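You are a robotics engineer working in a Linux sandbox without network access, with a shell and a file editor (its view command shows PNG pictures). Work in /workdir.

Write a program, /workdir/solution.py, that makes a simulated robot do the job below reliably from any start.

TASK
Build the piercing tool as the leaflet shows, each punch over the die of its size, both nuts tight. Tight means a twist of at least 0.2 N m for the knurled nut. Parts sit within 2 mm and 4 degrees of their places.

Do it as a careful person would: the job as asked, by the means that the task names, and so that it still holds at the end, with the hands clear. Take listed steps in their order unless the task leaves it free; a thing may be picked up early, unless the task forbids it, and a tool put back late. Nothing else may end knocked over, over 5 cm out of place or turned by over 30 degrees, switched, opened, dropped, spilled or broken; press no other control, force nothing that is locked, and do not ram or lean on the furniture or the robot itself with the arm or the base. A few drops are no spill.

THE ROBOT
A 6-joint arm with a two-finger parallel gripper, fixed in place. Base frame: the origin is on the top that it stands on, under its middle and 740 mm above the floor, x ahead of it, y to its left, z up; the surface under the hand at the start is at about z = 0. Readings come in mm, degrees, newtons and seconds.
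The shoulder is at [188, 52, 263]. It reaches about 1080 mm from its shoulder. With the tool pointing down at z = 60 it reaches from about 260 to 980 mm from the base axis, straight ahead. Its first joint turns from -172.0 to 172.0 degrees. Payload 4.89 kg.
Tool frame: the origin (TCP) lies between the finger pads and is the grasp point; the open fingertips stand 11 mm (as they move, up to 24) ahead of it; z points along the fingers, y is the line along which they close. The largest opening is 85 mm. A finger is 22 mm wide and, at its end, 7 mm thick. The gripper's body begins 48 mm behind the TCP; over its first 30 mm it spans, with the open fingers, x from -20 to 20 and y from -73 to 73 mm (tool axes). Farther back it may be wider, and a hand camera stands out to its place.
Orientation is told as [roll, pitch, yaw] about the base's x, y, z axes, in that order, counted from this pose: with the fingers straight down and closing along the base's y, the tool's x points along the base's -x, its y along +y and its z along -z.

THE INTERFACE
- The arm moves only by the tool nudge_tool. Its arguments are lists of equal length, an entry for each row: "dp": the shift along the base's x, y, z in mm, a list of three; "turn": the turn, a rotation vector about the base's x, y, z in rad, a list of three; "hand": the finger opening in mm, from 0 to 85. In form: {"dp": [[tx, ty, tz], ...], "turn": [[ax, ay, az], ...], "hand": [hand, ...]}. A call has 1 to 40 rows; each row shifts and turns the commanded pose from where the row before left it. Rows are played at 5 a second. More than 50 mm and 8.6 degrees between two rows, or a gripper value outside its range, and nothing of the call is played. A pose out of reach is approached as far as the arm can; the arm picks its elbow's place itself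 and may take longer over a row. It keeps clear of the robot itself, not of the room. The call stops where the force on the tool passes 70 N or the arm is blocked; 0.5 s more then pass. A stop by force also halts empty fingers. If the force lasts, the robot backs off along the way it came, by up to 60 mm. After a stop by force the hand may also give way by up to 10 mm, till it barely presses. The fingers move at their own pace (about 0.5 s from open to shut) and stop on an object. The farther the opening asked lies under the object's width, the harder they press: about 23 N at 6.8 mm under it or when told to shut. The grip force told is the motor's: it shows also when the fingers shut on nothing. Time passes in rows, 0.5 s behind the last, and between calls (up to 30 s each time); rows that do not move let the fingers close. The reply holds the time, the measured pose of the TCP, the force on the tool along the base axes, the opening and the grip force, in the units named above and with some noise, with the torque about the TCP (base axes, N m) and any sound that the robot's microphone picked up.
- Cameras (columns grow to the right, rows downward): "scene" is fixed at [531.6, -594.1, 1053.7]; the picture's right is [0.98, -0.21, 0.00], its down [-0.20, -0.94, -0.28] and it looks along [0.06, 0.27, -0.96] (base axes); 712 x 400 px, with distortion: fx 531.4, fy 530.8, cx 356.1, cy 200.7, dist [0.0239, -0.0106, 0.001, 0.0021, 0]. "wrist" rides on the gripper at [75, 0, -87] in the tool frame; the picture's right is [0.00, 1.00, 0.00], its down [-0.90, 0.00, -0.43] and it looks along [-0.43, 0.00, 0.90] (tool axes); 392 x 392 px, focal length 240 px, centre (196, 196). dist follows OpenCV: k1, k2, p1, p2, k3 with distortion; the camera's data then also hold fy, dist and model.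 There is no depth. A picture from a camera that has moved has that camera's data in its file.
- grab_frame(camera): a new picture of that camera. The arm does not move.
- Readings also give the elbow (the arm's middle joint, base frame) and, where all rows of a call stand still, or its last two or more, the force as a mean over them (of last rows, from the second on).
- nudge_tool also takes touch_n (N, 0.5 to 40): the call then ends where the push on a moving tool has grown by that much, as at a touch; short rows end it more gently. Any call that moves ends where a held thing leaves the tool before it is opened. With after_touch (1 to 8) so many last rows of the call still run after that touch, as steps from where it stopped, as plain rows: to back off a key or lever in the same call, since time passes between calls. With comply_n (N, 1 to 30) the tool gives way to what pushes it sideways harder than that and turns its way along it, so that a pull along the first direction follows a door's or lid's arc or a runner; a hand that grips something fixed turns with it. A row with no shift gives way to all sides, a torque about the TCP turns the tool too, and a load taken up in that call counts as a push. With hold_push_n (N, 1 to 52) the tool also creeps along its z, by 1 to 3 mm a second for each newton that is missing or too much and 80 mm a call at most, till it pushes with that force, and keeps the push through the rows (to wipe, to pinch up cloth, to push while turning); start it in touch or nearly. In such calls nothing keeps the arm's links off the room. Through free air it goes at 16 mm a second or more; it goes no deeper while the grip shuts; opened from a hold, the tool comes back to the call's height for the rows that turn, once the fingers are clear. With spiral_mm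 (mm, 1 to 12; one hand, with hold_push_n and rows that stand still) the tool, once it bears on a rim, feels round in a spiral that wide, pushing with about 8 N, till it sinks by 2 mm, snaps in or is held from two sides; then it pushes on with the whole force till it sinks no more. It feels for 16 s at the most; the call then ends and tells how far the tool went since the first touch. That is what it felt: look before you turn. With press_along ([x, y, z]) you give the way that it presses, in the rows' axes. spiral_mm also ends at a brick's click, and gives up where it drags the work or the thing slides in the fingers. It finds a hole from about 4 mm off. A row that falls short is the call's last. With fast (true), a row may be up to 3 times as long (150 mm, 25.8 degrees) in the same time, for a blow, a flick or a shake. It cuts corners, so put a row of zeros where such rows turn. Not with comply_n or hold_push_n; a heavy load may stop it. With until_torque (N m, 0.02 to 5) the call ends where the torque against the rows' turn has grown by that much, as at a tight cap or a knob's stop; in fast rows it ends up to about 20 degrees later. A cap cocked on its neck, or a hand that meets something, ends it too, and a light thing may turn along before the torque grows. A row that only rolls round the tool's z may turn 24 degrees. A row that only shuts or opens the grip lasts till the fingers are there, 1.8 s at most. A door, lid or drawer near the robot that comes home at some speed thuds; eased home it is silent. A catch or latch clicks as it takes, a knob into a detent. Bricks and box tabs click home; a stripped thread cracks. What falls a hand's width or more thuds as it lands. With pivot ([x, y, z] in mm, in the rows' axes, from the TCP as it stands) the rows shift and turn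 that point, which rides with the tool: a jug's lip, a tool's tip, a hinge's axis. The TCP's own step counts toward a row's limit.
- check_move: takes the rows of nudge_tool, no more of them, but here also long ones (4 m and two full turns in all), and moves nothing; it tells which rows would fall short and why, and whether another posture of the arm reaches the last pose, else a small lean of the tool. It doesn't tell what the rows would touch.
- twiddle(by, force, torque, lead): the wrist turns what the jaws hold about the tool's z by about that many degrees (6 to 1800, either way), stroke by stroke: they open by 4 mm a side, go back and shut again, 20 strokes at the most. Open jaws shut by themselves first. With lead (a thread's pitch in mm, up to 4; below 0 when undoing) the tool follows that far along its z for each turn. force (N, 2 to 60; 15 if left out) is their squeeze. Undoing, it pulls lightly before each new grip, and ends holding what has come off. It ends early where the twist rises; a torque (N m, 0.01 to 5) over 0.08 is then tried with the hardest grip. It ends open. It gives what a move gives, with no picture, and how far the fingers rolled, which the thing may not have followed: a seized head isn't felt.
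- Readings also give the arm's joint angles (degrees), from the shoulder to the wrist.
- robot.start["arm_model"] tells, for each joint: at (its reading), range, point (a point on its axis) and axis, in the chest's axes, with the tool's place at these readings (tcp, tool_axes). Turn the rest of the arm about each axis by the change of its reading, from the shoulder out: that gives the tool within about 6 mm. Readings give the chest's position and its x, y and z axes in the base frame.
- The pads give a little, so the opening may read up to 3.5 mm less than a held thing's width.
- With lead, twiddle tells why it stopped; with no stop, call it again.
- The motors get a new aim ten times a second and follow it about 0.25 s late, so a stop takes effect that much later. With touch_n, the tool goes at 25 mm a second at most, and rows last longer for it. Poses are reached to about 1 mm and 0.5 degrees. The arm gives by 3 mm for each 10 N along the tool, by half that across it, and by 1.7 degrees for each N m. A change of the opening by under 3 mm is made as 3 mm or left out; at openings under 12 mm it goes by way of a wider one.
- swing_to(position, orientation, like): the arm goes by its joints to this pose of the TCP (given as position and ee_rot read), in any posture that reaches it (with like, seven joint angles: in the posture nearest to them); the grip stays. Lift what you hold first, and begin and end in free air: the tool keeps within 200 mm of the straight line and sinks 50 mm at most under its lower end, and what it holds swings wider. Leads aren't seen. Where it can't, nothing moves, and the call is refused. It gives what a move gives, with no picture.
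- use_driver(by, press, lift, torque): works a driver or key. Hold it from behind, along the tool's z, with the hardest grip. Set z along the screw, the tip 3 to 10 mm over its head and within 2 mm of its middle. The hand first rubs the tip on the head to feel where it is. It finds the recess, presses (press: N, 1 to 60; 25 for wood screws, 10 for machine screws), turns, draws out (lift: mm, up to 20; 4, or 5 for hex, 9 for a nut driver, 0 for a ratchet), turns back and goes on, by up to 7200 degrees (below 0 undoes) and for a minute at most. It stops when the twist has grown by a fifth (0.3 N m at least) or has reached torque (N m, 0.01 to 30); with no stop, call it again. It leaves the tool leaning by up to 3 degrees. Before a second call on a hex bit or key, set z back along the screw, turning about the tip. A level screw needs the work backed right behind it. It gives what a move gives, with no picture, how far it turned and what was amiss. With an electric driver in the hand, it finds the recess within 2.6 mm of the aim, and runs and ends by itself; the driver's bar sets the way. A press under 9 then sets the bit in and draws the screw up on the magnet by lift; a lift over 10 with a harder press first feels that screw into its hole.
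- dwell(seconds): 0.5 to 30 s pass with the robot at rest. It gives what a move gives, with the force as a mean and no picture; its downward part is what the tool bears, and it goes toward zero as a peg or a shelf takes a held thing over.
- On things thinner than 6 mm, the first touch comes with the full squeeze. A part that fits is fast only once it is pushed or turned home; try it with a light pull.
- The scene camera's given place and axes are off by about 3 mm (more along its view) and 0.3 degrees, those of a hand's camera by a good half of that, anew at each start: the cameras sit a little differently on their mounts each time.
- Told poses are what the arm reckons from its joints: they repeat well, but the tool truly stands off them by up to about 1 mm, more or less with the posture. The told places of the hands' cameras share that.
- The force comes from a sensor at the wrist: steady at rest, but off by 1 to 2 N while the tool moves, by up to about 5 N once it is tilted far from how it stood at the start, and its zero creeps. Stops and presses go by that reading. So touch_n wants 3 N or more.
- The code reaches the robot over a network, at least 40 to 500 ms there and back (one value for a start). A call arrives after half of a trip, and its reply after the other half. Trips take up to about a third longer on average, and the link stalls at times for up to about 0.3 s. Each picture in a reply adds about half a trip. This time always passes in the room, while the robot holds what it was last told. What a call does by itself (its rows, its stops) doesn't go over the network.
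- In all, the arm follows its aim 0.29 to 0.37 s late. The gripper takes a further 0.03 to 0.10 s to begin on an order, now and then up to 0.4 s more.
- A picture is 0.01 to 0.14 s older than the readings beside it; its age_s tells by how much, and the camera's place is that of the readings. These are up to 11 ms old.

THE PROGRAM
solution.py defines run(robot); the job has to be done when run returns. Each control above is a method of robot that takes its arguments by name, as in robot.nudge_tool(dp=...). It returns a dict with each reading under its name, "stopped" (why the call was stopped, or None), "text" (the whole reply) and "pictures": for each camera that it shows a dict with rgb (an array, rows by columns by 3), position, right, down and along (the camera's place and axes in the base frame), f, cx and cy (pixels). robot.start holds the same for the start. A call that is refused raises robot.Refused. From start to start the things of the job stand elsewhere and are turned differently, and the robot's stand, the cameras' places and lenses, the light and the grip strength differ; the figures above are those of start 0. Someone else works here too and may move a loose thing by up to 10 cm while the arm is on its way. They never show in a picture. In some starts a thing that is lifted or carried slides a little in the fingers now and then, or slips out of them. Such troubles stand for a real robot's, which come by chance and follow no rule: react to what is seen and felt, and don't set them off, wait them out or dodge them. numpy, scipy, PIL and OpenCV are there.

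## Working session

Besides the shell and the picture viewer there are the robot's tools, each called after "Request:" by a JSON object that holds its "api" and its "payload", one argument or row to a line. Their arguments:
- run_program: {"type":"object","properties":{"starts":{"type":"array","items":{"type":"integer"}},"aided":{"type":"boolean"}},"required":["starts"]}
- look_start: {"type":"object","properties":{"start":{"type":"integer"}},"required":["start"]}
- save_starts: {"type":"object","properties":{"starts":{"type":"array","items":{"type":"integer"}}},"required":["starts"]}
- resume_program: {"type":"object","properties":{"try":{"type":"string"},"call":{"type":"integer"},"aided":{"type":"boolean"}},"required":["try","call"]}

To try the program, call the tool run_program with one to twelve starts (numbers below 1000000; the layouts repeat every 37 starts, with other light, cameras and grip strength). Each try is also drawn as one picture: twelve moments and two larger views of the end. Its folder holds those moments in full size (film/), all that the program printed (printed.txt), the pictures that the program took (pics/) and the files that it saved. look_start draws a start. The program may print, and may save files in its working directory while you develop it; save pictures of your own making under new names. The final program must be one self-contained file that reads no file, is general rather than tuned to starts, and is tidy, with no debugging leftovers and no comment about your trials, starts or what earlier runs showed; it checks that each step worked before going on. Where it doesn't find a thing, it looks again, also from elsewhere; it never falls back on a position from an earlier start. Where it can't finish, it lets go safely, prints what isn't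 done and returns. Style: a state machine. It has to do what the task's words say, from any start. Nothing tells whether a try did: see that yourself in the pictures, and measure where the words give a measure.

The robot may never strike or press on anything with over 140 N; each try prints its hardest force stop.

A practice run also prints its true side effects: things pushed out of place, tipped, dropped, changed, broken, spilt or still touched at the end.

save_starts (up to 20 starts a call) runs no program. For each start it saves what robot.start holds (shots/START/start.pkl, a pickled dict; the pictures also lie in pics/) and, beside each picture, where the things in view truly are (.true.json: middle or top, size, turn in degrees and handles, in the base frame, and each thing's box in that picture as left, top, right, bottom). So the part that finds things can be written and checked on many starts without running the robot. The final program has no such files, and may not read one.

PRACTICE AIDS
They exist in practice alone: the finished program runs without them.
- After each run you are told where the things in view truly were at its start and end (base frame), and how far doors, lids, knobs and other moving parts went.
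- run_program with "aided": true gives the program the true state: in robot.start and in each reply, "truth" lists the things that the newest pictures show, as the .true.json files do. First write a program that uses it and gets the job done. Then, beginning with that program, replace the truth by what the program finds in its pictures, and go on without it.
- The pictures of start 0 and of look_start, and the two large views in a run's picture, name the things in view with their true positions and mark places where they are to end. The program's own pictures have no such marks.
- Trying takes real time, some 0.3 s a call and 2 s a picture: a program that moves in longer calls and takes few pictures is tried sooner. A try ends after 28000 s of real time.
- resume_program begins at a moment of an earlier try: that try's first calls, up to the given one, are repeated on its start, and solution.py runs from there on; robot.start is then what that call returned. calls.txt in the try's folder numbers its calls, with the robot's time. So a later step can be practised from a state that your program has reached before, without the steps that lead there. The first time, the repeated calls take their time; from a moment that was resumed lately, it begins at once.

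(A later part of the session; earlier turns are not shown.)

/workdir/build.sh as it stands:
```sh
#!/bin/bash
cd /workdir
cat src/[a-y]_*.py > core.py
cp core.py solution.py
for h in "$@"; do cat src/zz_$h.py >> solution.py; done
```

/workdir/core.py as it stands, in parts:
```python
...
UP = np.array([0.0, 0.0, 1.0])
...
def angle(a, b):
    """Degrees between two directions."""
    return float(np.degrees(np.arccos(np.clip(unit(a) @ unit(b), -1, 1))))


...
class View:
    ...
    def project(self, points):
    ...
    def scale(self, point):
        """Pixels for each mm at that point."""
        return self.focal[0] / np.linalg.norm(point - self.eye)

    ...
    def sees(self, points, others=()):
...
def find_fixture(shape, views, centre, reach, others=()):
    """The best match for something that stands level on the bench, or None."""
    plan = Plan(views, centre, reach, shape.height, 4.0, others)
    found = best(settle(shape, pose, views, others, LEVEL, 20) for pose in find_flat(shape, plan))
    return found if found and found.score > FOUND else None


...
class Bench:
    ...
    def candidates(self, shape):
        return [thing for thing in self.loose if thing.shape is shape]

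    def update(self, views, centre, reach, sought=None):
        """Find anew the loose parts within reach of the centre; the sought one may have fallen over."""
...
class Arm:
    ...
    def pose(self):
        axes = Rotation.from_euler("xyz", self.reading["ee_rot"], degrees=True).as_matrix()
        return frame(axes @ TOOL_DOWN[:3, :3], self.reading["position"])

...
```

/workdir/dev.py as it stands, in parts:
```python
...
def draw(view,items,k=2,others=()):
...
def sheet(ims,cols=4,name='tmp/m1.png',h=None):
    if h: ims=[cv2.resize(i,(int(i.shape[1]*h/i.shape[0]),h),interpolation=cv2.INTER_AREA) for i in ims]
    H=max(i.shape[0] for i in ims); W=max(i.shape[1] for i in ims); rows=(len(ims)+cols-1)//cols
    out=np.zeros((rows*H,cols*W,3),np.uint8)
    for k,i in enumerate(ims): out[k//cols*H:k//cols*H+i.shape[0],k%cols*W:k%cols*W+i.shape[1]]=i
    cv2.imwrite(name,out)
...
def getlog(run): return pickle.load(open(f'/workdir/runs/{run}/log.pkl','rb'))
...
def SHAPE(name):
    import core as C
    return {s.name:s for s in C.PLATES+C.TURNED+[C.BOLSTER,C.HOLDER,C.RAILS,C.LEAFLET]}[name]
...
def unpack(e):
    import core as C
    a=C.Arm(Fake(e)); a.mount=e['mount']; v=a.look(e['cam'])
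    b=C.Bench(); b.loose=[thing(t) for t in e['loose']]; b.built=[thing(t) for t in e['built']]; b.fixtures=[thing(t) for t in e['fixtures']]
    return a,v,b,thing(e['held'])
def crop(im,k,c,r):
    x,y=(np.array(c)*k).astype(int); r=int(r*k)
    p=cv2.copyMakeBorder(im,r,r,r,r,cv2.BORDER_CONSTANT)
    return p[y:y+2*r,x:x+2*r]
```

```bash
cd /workdir && cat src/f_job.py
```

```text
# ---------------------------------------------------------------- the job

SWEEP = [(x, y, 10) for k, x in enumerate((-300, -110, 80, 270, 450)) for y in (-150, 30, 190)[::1 if k % 2 else -1]]
HIGH = 290.0
AIM_GAP = 20.0
TIGHT = 0.3
RUN_DOWN = 1900.0
PATIENCE = 10


class Job:
    """The state machine: each state is a method that returns the next state."""

    def __init__(self, robot):
        self.arm, self.bench, self.refused = Arm(robot), Bench(), robot.Refused
        self.views = []
        self.part = self.grip = self.held = self.place = self.last_seen = None
        self.slack_nuts = []
        self.resume, self.setbacks = self.find_bolster, 0

    def run(self):
        state = self.find_bolster
        while state:
            try:
                state = state()
            except (Setback, self.refused) as setback:
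                print(f"{state.__name__}: {setback}")
                self.setbacks += 1
                state = None if state == self.give_up else self.recover if self.setbacks < PATIENCE else self.give_up

    def begin(self, state):
        """Go on to a new step, to which later setbacks return."""
        self.resume, self.setbacks = state, 0
        return state

    # What the states share

    @property
    def bolster(self):
        return self.bench.built[0]

    @property
    def seat(self):
        return SEATS[len(self.bench.built) - 1]

    @property
    def host(self):
        return next(thing for thing in self.bench.built if thing.shape is self.seat.host)

    def seat_pose(self):
        x, y, _ = apply(self.host.pose, (self.seat.x, 0, self.host.shape.height))
        return frame(self.bolster.pose[:3, :3], (x, y, self.bolster.pose[2, 3] + self.seat.z))

    def look_at(self, target, distance, floor=TRAVEL_GAP, roll=None):
        """A picture of the target, taken with the empty hand above the floor; None if out of reach."""
        arm, obstacles = self.arm, self.bench.solids()
        arm.hand = OPEN
        poses = vantages(np.array(target, float), distance, arm.roll if roll is None else roll)
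        poses = [pose for pose in poses[room(poses, OPEN, obstacles) > 14] if underside(pose, OPEN) > floor]
        return None if arm.travel(poses[:8], obstacles) is None else arm.look()

    def gripping(self, shape):
        return self.arm.reading["grip_force"] > 5 and -4 < self.arm.opening - shape.width < 2.5

    def foot(self):
        """The height of the held part's foot."""
        return (self.arm.pose @ self.held.pose)[2, 3]

    def lift(self, height):
        self.arm.go(straight(self.arm.pose, moved(self.arm.pose, height * UP), 30), rest=0)

    def carry(self, places, rise):
        """Take the held part to that much above the first place that can be reached."""
        tools = [place @ inverse(self.held.pose) for place in places]
        index = self.arm.travel([moved(tool, rise * UP) for tool in tools], self.bench.solids(),
                                load_of(self.held), tools)
        if index is None:
            raise Setback(f"no clear way with the {self.held.shape.name}")
        self.place = places[index]

    def lower(self, depth, push):
        """Lower the held part till it bears on something, at most that far below its place."""
        goal = moved(self.place @ inverse(self.held.pose), -depth * UP)
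        self.arm.follow(straight(self.arm.pose, goal), rest=0, touch_n=push)
        if not self.gripping(self.held.shape):
            raise Setback(f"the {self.held.shape.name} left the hand")
        return self.foot() - self.place[2, 3]

    def let_go(self):
        """Open the hand and draw it up to where it can look at the part."""
        arm, part = self.arm, Thing(self.held.shape, self.arm.pose @ self.held.pose)
        self.held, self.last_seen = None, part.pose[:3, 3]
        arm.set_hand(part.shape.width + NARROW)
        self.lift(30)
        arm.hand = part.shape.width + 24
        arm.go(straight(arm.pose, hover(arm.pose, arm.hand, part.top[2] + 15)))

    # Getting to know the bench

    def find_bolster(self):
        arm = self.arm
        self.bench = Bench()
        arm.go(straight(arm.pose, raised(arm.pose, HIGH + 45)))
        scene = arm.look("scene")
        centre = scene.along_sight(scene.eye + scene.camera[:3, 2], 0)
        targets = [pose[:3, 3] for pose in find_flat(BOLSTER, Plan([scene], centre, 700, BOLSTER.height, 4.0))]
        targets += [apply(turn("z", bearing), (600, 0, 0)) for bearing in range(-120, 121, 30)]
        for target in targets:
            view = self.look_at(target, 430, HIGH)
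            bolster = view and find_fixture(BOLSTER, [view], target, 250)
            if bolster:
                self.bench.built, self.views = [bolster], [scene, view]
                return self.find_leaflet
        raise Setback("the bolster is not to be seen")

    def find_leaflet(self):
        behind = apply(self.bolster.pose, (0, 300, 0))
        for x in (0, -160, 160):
            self.views += filter(None, [self.look_at(apply(self.bolster.pose, (x, 230, 0)), 500, HIGH)])
            guesses = [find_fixture(LEAFLET, [view], behind, 400, self.bolster.solids) for view in self.views]
            leaflet = best(settle(LEAFLET, guess.pose, self.views[1:], (), LEVEL, 10) for guess in guesses if guess)
            if leaflet and leaflet.score > 0.55:
                break
        self.bench.fixtures = [leaflet] if leaflet else []
        return self.calibrate

    def calibrate(self):
        rolls = np.linspace(140, -140, 5) * np.sign(self.arm.roll)
        views = [self.look_at(self.bolster.top, distance, 100, roll)
                 for distance, roll in zip((220, 270, 220, 270, 220), rolls)]
        self.views = [view for view in views if view]
        if len(self.views) < 3:
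            raise Setback("too few views of the bolster")
        guess = settle(BOLSTER, self.bolster.pose, self.views, (), LEVEL, 6)
        self.bolster.pose, self.arm.mount = calibrate(self.views, guess.pose)
        if judged(BOLSTER, self.bolster.pose, self.views, ()).score < 0.55:
            raise Setback("the views of the bolster do not agree")
        return self.survey

    def survey(self):
        bench, middle = self.bench, apply(self.bolster.pose, (70, 30, 0))
        self.views += filter(None, (self.look_at(apply(self.bolster.pose, spot), 290, 110) for spot in SWEEP))
        for shape in (HOLDER, RAILS):
            bench.fixtures += filter(None, [find_fixture(shape, self.views, middle, 560, bench.solids())])
        bench.update(self.views, middle, 560)
        return self.next_part

    # Fetching a part

    def next_part(self):
        self.last_seen = None
        if len(self.bench.built) > len(SEATS):
            return self.begin(self.tighten)
        return self.begin(self.approach)

    def approach(self):
        arm, bench = self.arm, self.bench
        parts = bench.candidates(self.seat.shape)
        if not parts:
            return self.search
        options = [(grip, part) for part in parts
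                   for grip in grips(part, self.seat_pose(), bench.solids(part), arm.roll)[:40]]
        for grip, part in sorted(options, key=lambda option: option[0].cost):
            arm.hand = grip.opening
            if arm.travel([hover(grip.tool, grip.opening, part.top[2])], bench.solids(), (), [grip.tool]) is not None:
                self.part, self.grip, self.last_seen = part, grip, part.pose[:3, 3]
                return self.sight
        raise Setback(f"the {self.seat.shape.name} is out of reach")

    def sight(self):
        """Look at the part from over it, and set the grip by what is seen."""
        bench, shape = self.bench, self.part.shape
        bench.update([self.arm.look()], self.last_seen, 70)
        in_part = inverse(self.part.pose) @ self.grip.tool
        for part in bench.candidates(shape):
            for tool in (part.pose @ turn("z", spin) @ in_part for spin in shape.symmetry):
                near = apart(tool, self.grip.tool) < 10 and angle(tool[:3, 0], self.grip.tool[:3, 0]) < 7
                if near and np.isfinite(drawbacks(tool, self.grip.opening, bench.solids())[0]):
                    self.part, self.grip.tool = part, tool
                    return self.pick
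        raise Setback(f"the {shape.name} is not as it was")

    def search(self):
        """Look for the part round where it was last seen, and then all over the bench."""
        nearby = [] if self.last_seen is None else [
            self.last_seen * (1, 1, 0) + step for step in ((0, 0, 10), (90, 0, 10), (0, 90, 10), (-90, 0, 10), (0, -90, 10))]
        for target in nearby + [apply(self.bolster.pose, spot) for spot in SWEEP]:
            view = self.look_at(target, 270 + 15 * self.setbacks, 110)
            if view:
                self.bench.update([view], target, 160)
            if self.bench.candidates(self.seat.shape):
                return self.approach
        raise Setback(f"the {self.seat.shape.name} is not to be seen")

    def pick(self):
        arm, shape, tool = self.arm, self.part.shape, self.grip.tool
        near = moved(tool, 30 * UP)
        arm.go([*straight(arm.pose, near), *straight(near, tool)], touch_n=6)
        arm.set_hand(shape.width - 12, rest=4)
        if not self.gripping(shape):
            raise Setback(f"the fingers missed the {shape.name}")
        off = apply(inverse(tool), arm.pose[:3, 3]) * (1, 0, 1)
        self.held = Thing(shape, moved(inverse(tool) @ self.part.pose, -off))
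        self.bench.loose.remove(self.part)
        self.lift(30)
        return self.aim if self.grip.direct else self.stage

    def stage(self):
        """Stand the part on a bare spot, where it can be taken with a better grip."""
        obstacles, here = self.bench.solids(), self.arm.pose[:3, 3]
        spots = apply(self.bolster.pose, [(x, y, 0) for x in range(-200, 340, 20) for y in range(-150, 170, 20)])
        free = np.min([solid.distance(spots + 10 * UP) for solid in obstacles + STAND], 0)
        far = np.linalg.norm((spots - SHOULDER)[:, :2], axis=1)
        merit = np.minimum(free, 70 + self.held.shape.width) - 0.3 * np.maximum(np.abs(far - 600) - 170, 0) - 0.02 * np.linalg.norm(spots - here, axis=1)
        places = [place for spot in spots[np.argsort(-merit)[:8]]
                  for place, _ in placings(self.held, frame(self.bolster.pose[:3, :3], spot), obstacles, self.arm.roll)[:2]]
        self.carry(places, TRAVEL_GAP)
        view = self.arm.look()
        self.held = in_hand(self.held, self.arm.pose, view)
        if abs(self.lower(4, 3)) > 4:
            raise Setback("the spot is not bare")
        self.bench.loose.append(Thing(self.held.shape, self.place if isinstance(self.held.shape, Plate) else shift(*self.place[:3, 3])))
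        self.let_go()
        return self.approach

    # Seating it

    def aim(self):
        """Hold the part over its seat and see how both of them lie."""
        arm, seat, host = self.arm, self.seat, self.host
        places = [place for place, _ in placings(self.held, self.seat_pose(), self.bench.solids(), arm.roll)]
        if not places:
            return self.stage
        self.carry(places, seat.mouth + AIM_GAP - seat.z)
        view = arm.look()
        self.held = in_hand(self.held, arm.pose, view)
        in_seat = inverse(self.seat_pose()) @ self.place
        others = self.bench.solids(host) + placed(self.held.solids, arm.pose)
        found = judged(host.shape, fit(host.shape, host.pose, [view], SETTLED, others), [view], others)
        self.found = found
        host.pose = found.pose
        self.place = self.seat_pose() @ in_seat
        return self.insert

    def insert(self):
        arm, seat = self.arm, self.seat
        above = moved(self.place @ inverse(self.held.pose), (seat.mouth + 5 - seat.z) * UP)
        arm.go(straight(arm.pose, above), rest=2)
        short = self.lower(4, 8)
        if short > 2.5:
            down = (-UP).tolist()
            arm.play([], rest=2, hold_push_n=10, spiral_mm=3, press_along=down)
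            self.place = moved(self.place, ((arm.pose @ self.held.pose)[:3, 3] - self.place[:3, 3]) * (1, 1, 0))
            short = self.lower(4, 10)
        if short > 2.5:
            raise Setback(f"the {seat.shape.name} does not go home")
        return self.run_down if seat.shape is NUT else self.release

    def release(self):
        self.let_go()
        return self.check

    def check(self):
        seat = self.seat
        view = self.arm.look()
        pose = self.place
        seen = judged(seat.shape, fit(seat.shape, pose, [view], SEATED, self.bench.solids()), [view], self.bench.solids())
        self.found = seen
        self.bench.built.append(Thing(seat.shape, self.seat_pose() if seat.shape is not NUT else moved(self.seat_pose(), -5.8 * UP)))
        return self.next_part

    # The nuts

    def screw(self, degrees):
        """Turn the nut between the fingers by up to so much; tell how far, and whether it is tight."""
        turned = 0.0
        while degrees - turned > 20:
            reading = self.arm.twiddle(min(degrees - turned, 1800), THREAD_PITCH, TIGHT)
            turned += max(reading["fingers rolled"], 20)
            if reading["stopped"]:
                if "torque" not in reading["stopped"]:
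                    raise Setback(reading["stopped"])
                return turned, True
        return turned, False

    def run_down(self):
        """Screw the nut nearly home; tightened alone, it would tip the backing plate."""
        turned, _ = self.screw(RUN_DOWN)
        self.place = moved(self.place, -turned / 360 * THREAD_PITCH * UP)
        self.slack_nuts.append(len(self.bench.built))
        return self.release

    def tighten(self):
        """Tighten the nuts by turns, till neither gives any more."""
        arm, bench = self.arm, self.bench
        nut = bench.built[self.slack_nuts[-1]]
        tools = np.array([nut.pose @ turn("z", spin) @ grip_frame(NUT, NUT.holds[0], 0) for spin in NUT.spins])
        arm.hand = NUT.width + WIDE
        tools = tools[np.argsort(drawbacks(tools, arm.hand, bench.solids(), arm.roll))]
        index = arm.travel([hover(tool, arm.hand, nut.top[2]) for tool in tools], bench.solids(), (), tools)
        if index is None:
            raise Setback("no clear way to the nut")
        seen = settle(NUT, nut.pose, [arm.look()], bench.solids(nut), STANDING, 3)
        self.found = seen
        tool = moved(tools[index], seen.pose[:3, 3] - nut.pose[:3, 3])
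        arm.go(straight(arm.pose, tool), touch_n=6)
        turned, tight = self.screw(1800)
        self.lift(40)
        if not tight:
            raise Setback("the nut does not get tight")
        index = self.slack_nuts.pop()
        if turned > 60 and not self.slack_nuts:
            self.slack_nuts = [k for k, thing in enumerate(bench.built) if thing.shape is NUT and k != index]
        return self.tighten if self.slack_nuts else self.finish

    # Ending, well or not

    def recover(self):
        """Get the hand clear of the work, and take up the step again."""
        arm = self.arm
        arm.play([], rest=4)
        if self.held and self.gripping(self.held.shape):
            arm.go(straight(arm.pose, hover(arm.pose, arm.hand, 100)))
            return self.aim
        if self.held:
            self.held, self.last_seen = None, arm.pose[:3, 3]
        if self.bench.built and arm.reading["grip_force"] > 5:
            arm.set_hand(arm.opening + NARROW)
        arm.go(straight(arm.pose, hover(arm.pose, arm.hand, 0)))
        return self.resume

    def finish(self):
        self.arm.go(straight(self.arm.pose, raised(self.arm.pose, HIGH)))
        print("The piercing tool is built and both nuts are tight.")

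    def give_up(self):
        left = [seat.shape.name for seat in SEATS[max(len(self.bench.built) - 1, 0):]]
        print("Not done:", ", ".join(left + ["tightening the nuts"]))
        self.arm.go(straight(self.arm.pose, raised(self.arm.pose, HIGH)))


def run(robot):
    Job(robot).run()
```

```bash
cd /workdir && cat src/zz_dev.py dev.py t_plan.py t_lying.py t_held.py t_sweep.py; ls runs; nproc; free -g
```

```text
import pickle, time, sys, traceback
np.set_printoptions(precision=1, suppress=True, linewidth=200)
class Tap:
    def __init__(s, robot):
        s.r = robot; s.start = robot.start; s.Refused = robot.Refused; s.last = robot.start; s.log = []; s.tag = ''; s.n = 0; s.f = open('trace.txt', 'w'); s.job = None
    def say(s, *a):
        print(*a, file=s.f, flush=True)
    def __getattr__(s, name):
        def call(**k):
            s.n += 1
            o = getattr(s.r, name)(**k)
            if name == 'grab_frame':
                j = s.job; T = lambda t: t and (t.shape.name, t.pose.copy(), t.score)
                s.log.append(dict(n=s.n, tag=s.tag, cam=k['camera'], pic=o['pictures'][k['camera']], truth=o.get('truth'), mount=j.arm.mount.copy(),
                    state={a: b for a, b in s.last.items() if a not in ('pictures', 'text', 'truth')}, held=T(j.held), place=j.place, part=T(j.part),
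                    loose=[T(t) for t in j.bench.loose], built=[T(t) for t in j.bench.built], fixtures=[T(t) for t in j.bench.fixtures]))
            elif name != 'check_move':
                s.last = o
                extra = {a: b for a, b in k.items() if a not in ('dp', 'turn', 'hand')}
                heard = [l for l in o['text'].split('\n') if l.startswith('heard')]
                if o['stopped'] or extra or heard:
                    s.say(f"      #{s.n} {name[:5]} {extra} pos {o['position']} F {o['ft_force']} o {o['opening']} g {o['grip_force']} {o.get('fingers rolled', '')} | {(o['stopped'] or '')[:110]} {heard or ''}")
                if 'spiral_mm' in k: s.say('        ', o['text'][o['text'].index('chest axes'):].split('\n', 1)[-1][:300].replace('\n', ' ; '))
            elif 'would fall short' in o['text']: s.say('      check', o['text'][:160].replace('\n', ' '))
            return o
        return call

def true_of(tap, thing, pose):
    T = [t for t in (tap.log[-1]['truth'] or []) if t['name'] == thing.shape.name]
    if not T: return ''
    h = STUD_TOP if thing.shape is PUNCH_PLATE else thing.shape.height
    mid = apply(pose, (0, 0, h / 2))
    t = min(T, key=lambda t: np.linalg.norm(mid - t['centre']))
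    return f"err {mid - t['centre']} tilt {angle(pose[:3, 2], UP):.1f}/{t['tilt']}"

STATES = 'find_bolster find_leaflet calibrate survey next_part approach sight search pick stage aim insert release check run_down tighten recover finish give_up'.split()
def wrap(name):
    f = getattr(Job, name)
    def g(self):
        tap = self.arm.robot; tap.tag = name; n0 = tap.n; before = self.held
        try:
            nxt = f(self)
        except Exception as e:
            tap.say(f"  !! {name} #{n0}-{tap.n} t={tap.last['clock']}: {e}"); raise
        info = ''
        if name == 'next_part': tap.say(f"== {len(self.bench.built)} {self.seat.shape.name if len(self.bench.built) <= 16 else ''} #{tap.n} t={tap.last['clock']}"); return nxt
        if name == 'find_leaflet': info = [(t.pose[:2, 3], round(t.score, 2)) for t in self.bench.fixtures]
        if name == 'calibrate': info = (self.bolster.pose[:3, 3], self.arm.mount[:3, 3])
        if name == 'survey': info = (len(self.bench.fixtures), len(self.bench.loose), ' '.join(f'{t.score:.2f}' for t in self.bench.loose))
        if name == 'sight': info = f"{self.part.pose[:3, 3]} {self.part.score:.2f} {true_of(tap, self.part, self.part.pose)} lean {angle(self.grip.tool[:3, 2], -UP):.0f} cost {self.grip.cost:.1f}"
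        if name == 'aim' and self.held and tap.log[-1]['tag'] == 'aim':
            d = inverse(before.pose) @ self.held.pose
            info = f"held {self.held.score:.2f} d {self.held.pose[:3, 3] - before.pose[:3, 3]} {angle(d[:3, 2], UP):.1f} {true_of(tap, self.held, self.arm.pose @ self.held.pose)} | host {self.found.score:.2f} {self.found.pose[:3, 3]}"
        if name == 'insert': info = f"short {self.foot() - self.place[2, 3]:.1f}"
        if name in ('check', 'tighten'): info = f"{self.found.score:.2f} d {self.found.pose[:3, 3] - self.place[:3, 3]} {true_of(tap, self.found, self.found.pose)}"
        if info or name not in ('approach', 'pick', 'release'): tap.say(f"  {name} #{n0}-{tap.n}", info)
        return nxt
    g.__name__ = name; setattr(Job, name, g)
for _n in STATES:
    if hasattr(Job, _n): wrap(_n)

def run(robot):
    t0 = time.time(); tap = Tap(robot); tap.job = Job(tap)
    try: tap.job.run()
    except Exception: traceback.print_exc(); tap.say(traceback.format_exc())
    tap.say('real', round(time.time() - t0), 'cpu', round(time.process_time()), 'sim', tap.last['clock'])
    pickle.dump(tap.log, open('log.pkl', 'wb'))
import numpy as np, cv2, json, pickle
def cam(p):
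    R=np.array([p['right'],p['down'],p['along']],float)
    K=np.array([[p['f'],0,p['cx']],[0,p.get('fy',p['f']),p['cy']],[0,0,1.]])
    return np.array(p['position'],float),R,K,np.array(p.get('dist',np.zeros(5)),float)
def back(p,uv,z=0):
    c,R,K,d=cam(p)
    n=cv2.undistortPoints(np.array(uv,float).reshape(-1,1,2),K,d).reshape(-1,2)
    r=np.c_[n,np.ones(len(n))]@R
    return c+r*((z-c[2])/r[:,2])[:,None]
def start(s): return pickle.load(open(f'/workdir/shots/{s}/start.pkl','rb'))
def proj(p,P):
    c,R,K,d=cam(p)
    q=(np.asarray(P,float).reshape(-1,3)-c)@R.T
    return cv2.projectPoints(q,np.zeros(3),np.zeros(3),K,d)[0].reshape(-1,2)
def rect(p,o,ex,ey,xr,yr,s=6,grid=10):
    xs=np.arange(xr[0],xr[1],1/s); ys=np.arange(yr[1],yr[0],-1/s)
    X,Y=np.meshgrid(xs,ys); P=np.array(o)+X[...,None]*np.array(ex)+Y[...,None]*np.array(ey)
    uv=proj(p,P).reshape(*X.shape,2).astype(np.float32)-0.5
    im=cv2.remap(p['rgb'][...,::-1],uv[...,0],uv[...,1],cv2.INTER_CUBIC)
    if grid:
        for x in np.arange(np.ceil(xr[0]/grid)*grid,xr[1],grid):
            i=int(round((x-xr[0])*s)); cv2.line(im,(i,0),(i,8),(0,0,255),1); cv2.putText(im,str(int(x)),(i-8,20),0,0.35,(0,0,255),1)
            for y in np.arange(np.ceil(yr[0]/grid)*grid,yr[1],grid): cv2.circle(im,(i,int(round((yr[1]-y)*s))),1,(0,0,255),-1)
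        for y in np.arange(np.ceil(yr[0]/grid)*grid,yr[1],grid):
            i=int(round((yr[1]-y)*s)); cv2.putText(im,str(int(y)),(2,i+3),0,0.35,(0,0,255),1)
    return im
def load(run,n,c='wrist'): return pickle.load(open(f'/workdir/runs/{run}/{n}.pkl','rb'))['pictures'][c]
import os,glob
STARTS=sorted(int(os.path.basename(d)) for d in glob.glob('/workdir/shots/*') if os.path.exists(d+'/start.pkl'))
def truth(s):
    T=json.load(open(f'/workdir/shots/{s}/pics/000_scene.true.json'))['things']
    return T
def bolster_truth(s):
    T=truth(s); p=[t for t in T if t['name']=='guide pillar'][0]; a=np.radians(p['yaw'])
    ex=np.array([np.cos(a),np.sin(a),0]); ey=np.array([-np.sin(a),np.cos(a),0])
    return np.array([*p['centre'][:2],0])-200*ex-90*ey,ex,ey
def draw(view,items,k=2,others=()):
    import core as C
    im=cv2.resize(view.rgb[...,::-1].astype(np.uint8),None,fx=k,fy=k,interpolation=cv2.INTER_CUBIC)
    for it in items:
        shape,pose=it[:2]
        P,T,_=C.outline(shape,pose,view,others)
        uv=(view.project(C.apply(pose,P))+0.5)*k-0.5
        for u in uv: cv2.circle(im,(int(round(u[0])),int(round(u[1]))),0 if k<3 else 1,(0,0,255),-1)
        if len(it)>2 and len(uv): cv2.putText(im,it[2],(int(uv[:,0].max())+2,int(uv[:,1].mean())),0,0.45,(255,255,0),1)
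    return im
def sheet(ims,cols=4,name='tmp/m1.png',h=None):
    if h: ims=[cv2.resize(i,(int(i.shape[1]*h/i.shape[0]),h),interpolation=cv2.INTER_AREA) for i in ims]
    H=max(i.shape[0] for i in ims); W=max(i.shape[1] for i in ims); rows=(len(ims)+cols-1)//cols
    out=np.zeros((rows*H,cols*W,3),np.uint8)
    for k,i in enumerate(ims): out[k//cols*H:k//cols*H+i.shape[0],k%cols*W:k%cols*W+i.shape[1]]=i
    cv2.imwrite(name,out)
class Fake:
    def __init__(s,e): s.start=e['state']; s.e=e
    def grab_frame(s,camera): return {'pictures':{camera:s.e['pic']}}
def view_of(e,mount=np.eye(4)):
    import core as C
    a=C.Arm(Fake(e)); a.mount=mount; return a.look(e['cam'])
def getlog(run): return pickle.load(open(f'/workdir/runs/{run}/log.pkl','rb'))
def compare(things,T):
    import core as C
    out=[]; used=set()
    for t in T:
        c=[x for x in things if np.hypot(*(x.pose[:2,3]-t['centre'][:2]))<12]
        if not c: out.append(f"MISSING {t['name']} {t['centre']}"); continue
        x=c[0]; used.add(x); mid=C.apply(x.pose,(0,0,t['size'][2]/2 if 'punch plate'==t['name'] else x.shape.height/2)); e=np.hypot(*(mid[:2]-t['centre'][:2]))
        s=f"{x.score:.2f}"
        bad=x.shape.name!=t['name'] or e>2.0
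        if isinstance(x.shape,C.Plate):
            dy=(np.degrees(np.arctan2(x.pose[1,0],x.pose[0,0]))-t['yaw']+180)%360-180
            if x.shape is C.BACKING: dy=(dy+90)%180-90
            tl=C.angle(x.pose[:3,2],C.UP); dz=mid[2]-t['centre'][2]
            bad|=abs(dy)>2 or abs(tl-t['tilt'])>2.5 or abs(dz)>2.5
            if bad: s+=f" dyaw {dy:.0f} tilt {tl:.0f}/{t['tilt']} dz {dz:.1f}"
        out.append(f"[BAD {t['name']} as {x.shape.name} e{e:.1f} {s}]" if bad else s)
    for x in things:
        if x not in used: out.append(f"EXTRA {x.shape.name} {x.pose[:3,3].round()} {x.score:.2f}")
    return ' '.join(out)
def SHAPE(name):
    import core as C
    return {s.name:s for s in C.PLATES+C.TURNED+[C.BOLSTER,C.HOLDER,C.RAILS,C.LEAFLET]}[name]
def thing(t):
    import core as C
    return t and C.Thing(SHAPE(t[0]),t[1],t[2])
def unpack(e):
    import core as C
    a=C.Arm(Fake(e)); a.mount=e['mount']; v=a.look(e['cam'])
    b=C.Bench(); b.loose=[thing(t) for t in e['loose']]; b.built=[thing(t) for t in e['built']]; b.fixtures=[thing(t) for t in e['fixtures']]
    return a,v,b,thing(e['held'])
def crop(im,k,c,r):
    x,y=(np.array(c)*k).astype(int); r=int(r*k)
    p=cv2.copyMakeBorder(im,r,r,r,r,cv2.BORDER_CONSTANT)
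    return p[y:y+2*r,x:x+2*r]
from dev import *
from core import *
import time,sys
np.set_printoptions(precision=1,suppress=True,linewidth=200)
SH={s.name:s for s in PLATES+TURNED}
def world(s):
    o,ex,ey=bolster_truth(s); B=frame(np.c_[ex,ey,UP],o)
    b=Bench(); b.built=[Thing(BOLSTER,B)]
    b.fixtures=[Thing(HOLDER,B@shift(290,90,0)),Thing(RAILS,B@shift(-280,-5,0)@turn('z',90)),Thing(LEAFLET,pickle.load(open('tmp/leaf.pkl','rb'))[s])]
    for t in truth(s):
        sh=SH[t['name']]
        z=t['foot_top_z'][0] if not t['tilt'] else t['centre'][2]-t['size'][2]/2
        b.loose.append(Thing(sh,shift(*t['centre'][:2],z)@turn('z',t['yaw'])))
    return b,B
if __name__=='__main__':
  for s in [int(a) for a in sys.argv[1:]] or [x for x in STARTS if x<37 or x==50]:
    b,B=world(s); t0=time.time(); out=[]; roll=0
    for seat in SEATS:
        place=B@shift(seat.x,0,seat.z)
        opts=[(g,p) for p in b.candidates(seat.shape) for g in grips(p,place,b.solids(p),roll)[:1]]
        if not opts:
            p=b.candidates(seat.shape)[0]
            out.append(f'[NONE {seat.shape.name} {p.pose[:3,3]}]')
        else:
            g,p=min(opts,key=lambda o:o[0].cost)
            lean=angle(g.tool[:3,2],-UP)
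            hv=hover(g.tool,g.opening,p.ceiling)
            ok=room([hv],g.opening,b.solids())[0]
            out.append(f"{g.cost:.0f}"+(f"/L{lean:.0f}" if lean>1 else '')+('' if g.direct else f'[STAGE {seat.shape.name}]')+('n' if g.opening<p.shape.width+10 else '')+(f'[hover {ok:.0f}]' if ok<5 else ''))
        b.loose.remove(p); b.built.append(Thing(seat.shape,place))
    print(s,' '.join(out),f't{time.time()-t0:.0f}',flush=True)
from dev import *
from core import *
ims=[]
for run,name in (('014_start0','large die bush'),('014_start9','large punch'),('014_start20','large punch')):
    k=0
    for e in getlog(run):
        T=[t for t in e['truth'] or [] if t['name']==name and t['tilt']>60 and t['centre'][2]<20]
        if T and e['cam']=='wrist':
            a,v,b,h=unpack(e); c=np.array(T[0]['centre'])
            if v.sees(c[None])[0] and k<5:
                k+=1; print(run,e['n'],e['tag'],T[0],round(v.scale(c),2))
                ims.append(crop(draw(v,[],3),3,v.project(c),50))
e=[e for e in getlog('014_start20') if e['n']==213][0]
a,v,b,h=unpack(e); p=[t for t in b.loose if t.shape is PUNCH_PLATE][0]
f=settle(PUNCH_PLATE,p.pose,[v],(),RESTING,8)
sheet(ims,5); cv2.imwrite('tmp/m2.png',draw(v,[(PUNCH_PLATE,f.pose)],3)[:900])
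from dev import *
from core import *
import sys
ims=[]
for e in getlog(sys.argv[1]):
    if e['tag']=='aim' and e['held']:
        a,v,b,h=unpack(e)
        if isinstance(h.shape,Plate) : continue
        P=a.pose@h.pose
        c=v.project(apply(P,(0,0,h.shape.height/2)))
        ims.append(crop(draw(v,[(h.shape,P)],3),3,c,55))
sheet(ims[:12],4)
from dev import *
from core import *
import time,sys
np.set_printoptions(precision=1,suppress=True,linewidth=200)
def prep(run):
    s=int(run.split('start')[1]); log=getlog(run)
    s=s%37 if s%37!=13 else 50
    o,ex,ey=bolster_truth(s); B=frame(np.c_[ex,ey,UP],o)
    B,mount=calibrate([view_of(e) for e in log if e['tag']=='cal'],B)
    return s,log,B,mount
if __name__=='__main__':
  for run in sys.argv[1:]:
    s,log,B,mount=prep(run); t0=time.time()
    b=Bench(); b.built=[Thing(BOLSTER,B)]
    high=[view_of(e) for e in log if e['tag']=='high']
    l=find_fixture(LEAFLET,high[1:],apply(B,(0,330,0)),420,b.solids()); b.fixtures.append(l)
    V=[view_of(e,mount) for e in log if e['tag'] in('cal','sweep')]
    t1=time.time()
    for sh in (HOLDER,RAILS):
        b.fixtures.append(find_fixture(sh,V,B[:3,3],560,b.solids()))
    t2=time.time()
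    print(run,[(f.shape.name,apply(inverse(B),f.pose[:3,3])[:2],round(np.degrees(np.arctan2(f.pose[:3,0]@B[:3,1],f.pose[:3,0]@B[:3,0]))),round(f.score,2)) for f in b.fixtures if f])
    b.update(V,apply(B,(70,30,0)),560)
    print('   ',compare(b.loose,truth(s)),'| t',round(t1-t0,1),round(t2-t1,1),round(time.time()-t2,1))
002_start1
004_start0
005_start0
007_start0
008_start0
009_start0
010_start0
011_start0
012_start0
012_start14
012_start2
012_start28
012_start5
012_start50
013_start5
014_start0
014_start20
014_start9
2
               total        used        free      shared  buff/cache   available
Mem:               3           0           3           0           0           3
Swap:              0           0           0
```

View /workdir/start0/pics/000_scene.png

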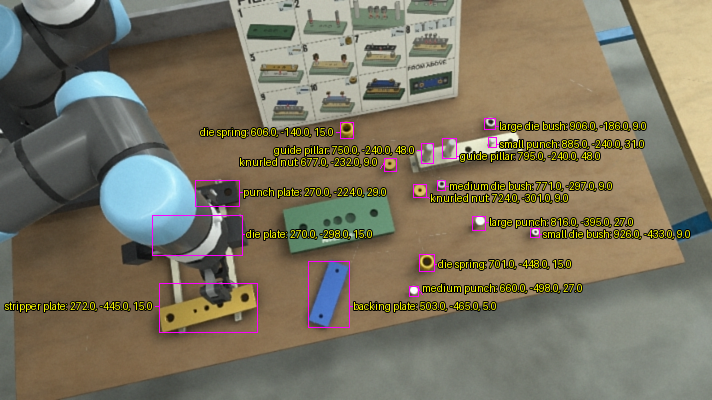

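```bash
cd /workdir && sed -i 's/return found if found and found.score > FOUND else None/return found if found and found.score > 0.7 * FOUND else None/' src/c_bench.py && ./build.sh && cat > t_lying2.py <<'EOF'
from dev import *
from core import *
import time
np.set_printoptions(precision=1,suppress=True,linewidth=200)
ims=[]
for run,name in (('014_start0','large die bush'),('014_start20','large punch')):
    k=0
    for e in getlog(run):
        T=[t for t in e['truth'] or [] if t['name']==name and t['tilt']>60 and t['centre'][2]<20]
        if T and e['cam']=='wrist':
            a,v,b,h=unpack(e); c=np.array(T[0]['centre']); sh=SHAPE(name)
            if v.sees(c[None])[0] and k<6:
                k+=1; t0=time.time()
                b.loose=[t for t in b.loose if t.shape is not sh]
                b.update([v],c+(10,10,0),100,sh)
                cs=b.candidates(sh)
                print(run,e['n'],e['tag'],T[0]['centre'],T[0]['tilt'],T[0]['yaw'],round(v.scale(c),2),[(x.middle,round(angle(x.pose[:3,2],UP)),round(x.score,2)) for x in cs],round(time.time()-t0,1))
                ims.append(crop(draw(v,[(x.shape,x.pose) for x in b.loose],3),3,v.project(c),50))
sheet(ims,6)
EOF
python3 t_lying2.py
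```

```text
014_start0 143 search [896.0, -163.0, 10.0] 90 25.0 0.85 [(array([ 895.5, -164.9,   10. ]), 90, 0.55)] 0.6
014_start0 146 sight [896.0, -163.0, 10.0] 90 25.0 1.33 [(array([ 896.5, -163.5,   10. ]), 90, 0.45)] 0.5
014_start0 151 search [896.0, -163.0, 10.0] 90 25.0 0.81 [(array([ 895. , -164.9,   10. ]), 90, 0.58)] 0.6
014_start0 154 sight [896.0, -163.0, 10.0] 90 25.0 1.24 [(array([ 895.9, -163.5,   10. ]), 90, 0.58)] 0.5
014_start0 160 sight [896.0, -163.0, 10.0] 90 25.0 1.24 [(array([ 896.2, -162.9,   10. ]), 90, 0.59)] 0.5
014_start0 168 sight [896.0, -163.0, 10.0] 90 25.0 1.24 [(array([ 896.2, -163.2,   10. ]), 90, 0.58)] 0.5
014_start20 331 sight [770.0, -359.0, 8.0] 86 -96.0 1.2 [(array([ 784.4, -337.1,    7.8]), 86, 0.5)] 2.1
014_start20 336 search [770.0, -359.0, 8.0] 86 -96.0 0.73 [(array([ 783.4, -336.3,    7.8]), 86, 0.45)] 1.0
014_start20 339 search [770.0, -359.0, 8.0] 86 -96.0 0.74 [(array([ 752.7, -334.9,    7.8]), 86, 0.42)] 1.0
014_start20 342 search [770.0, -359.0, 8.0] 86 -96.0 0.7 [] 1.0
014_start20 345 sight [770.0, -359.0, 8.0] 86 -96.0 0.97 [(array([ 769.3, -358.5,    7.8]), 86, 0.62)] 1.5
014_start20 350 search [770.0, -359.0, 8.0] 86 -96.0 0.65 [] 0.8
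```

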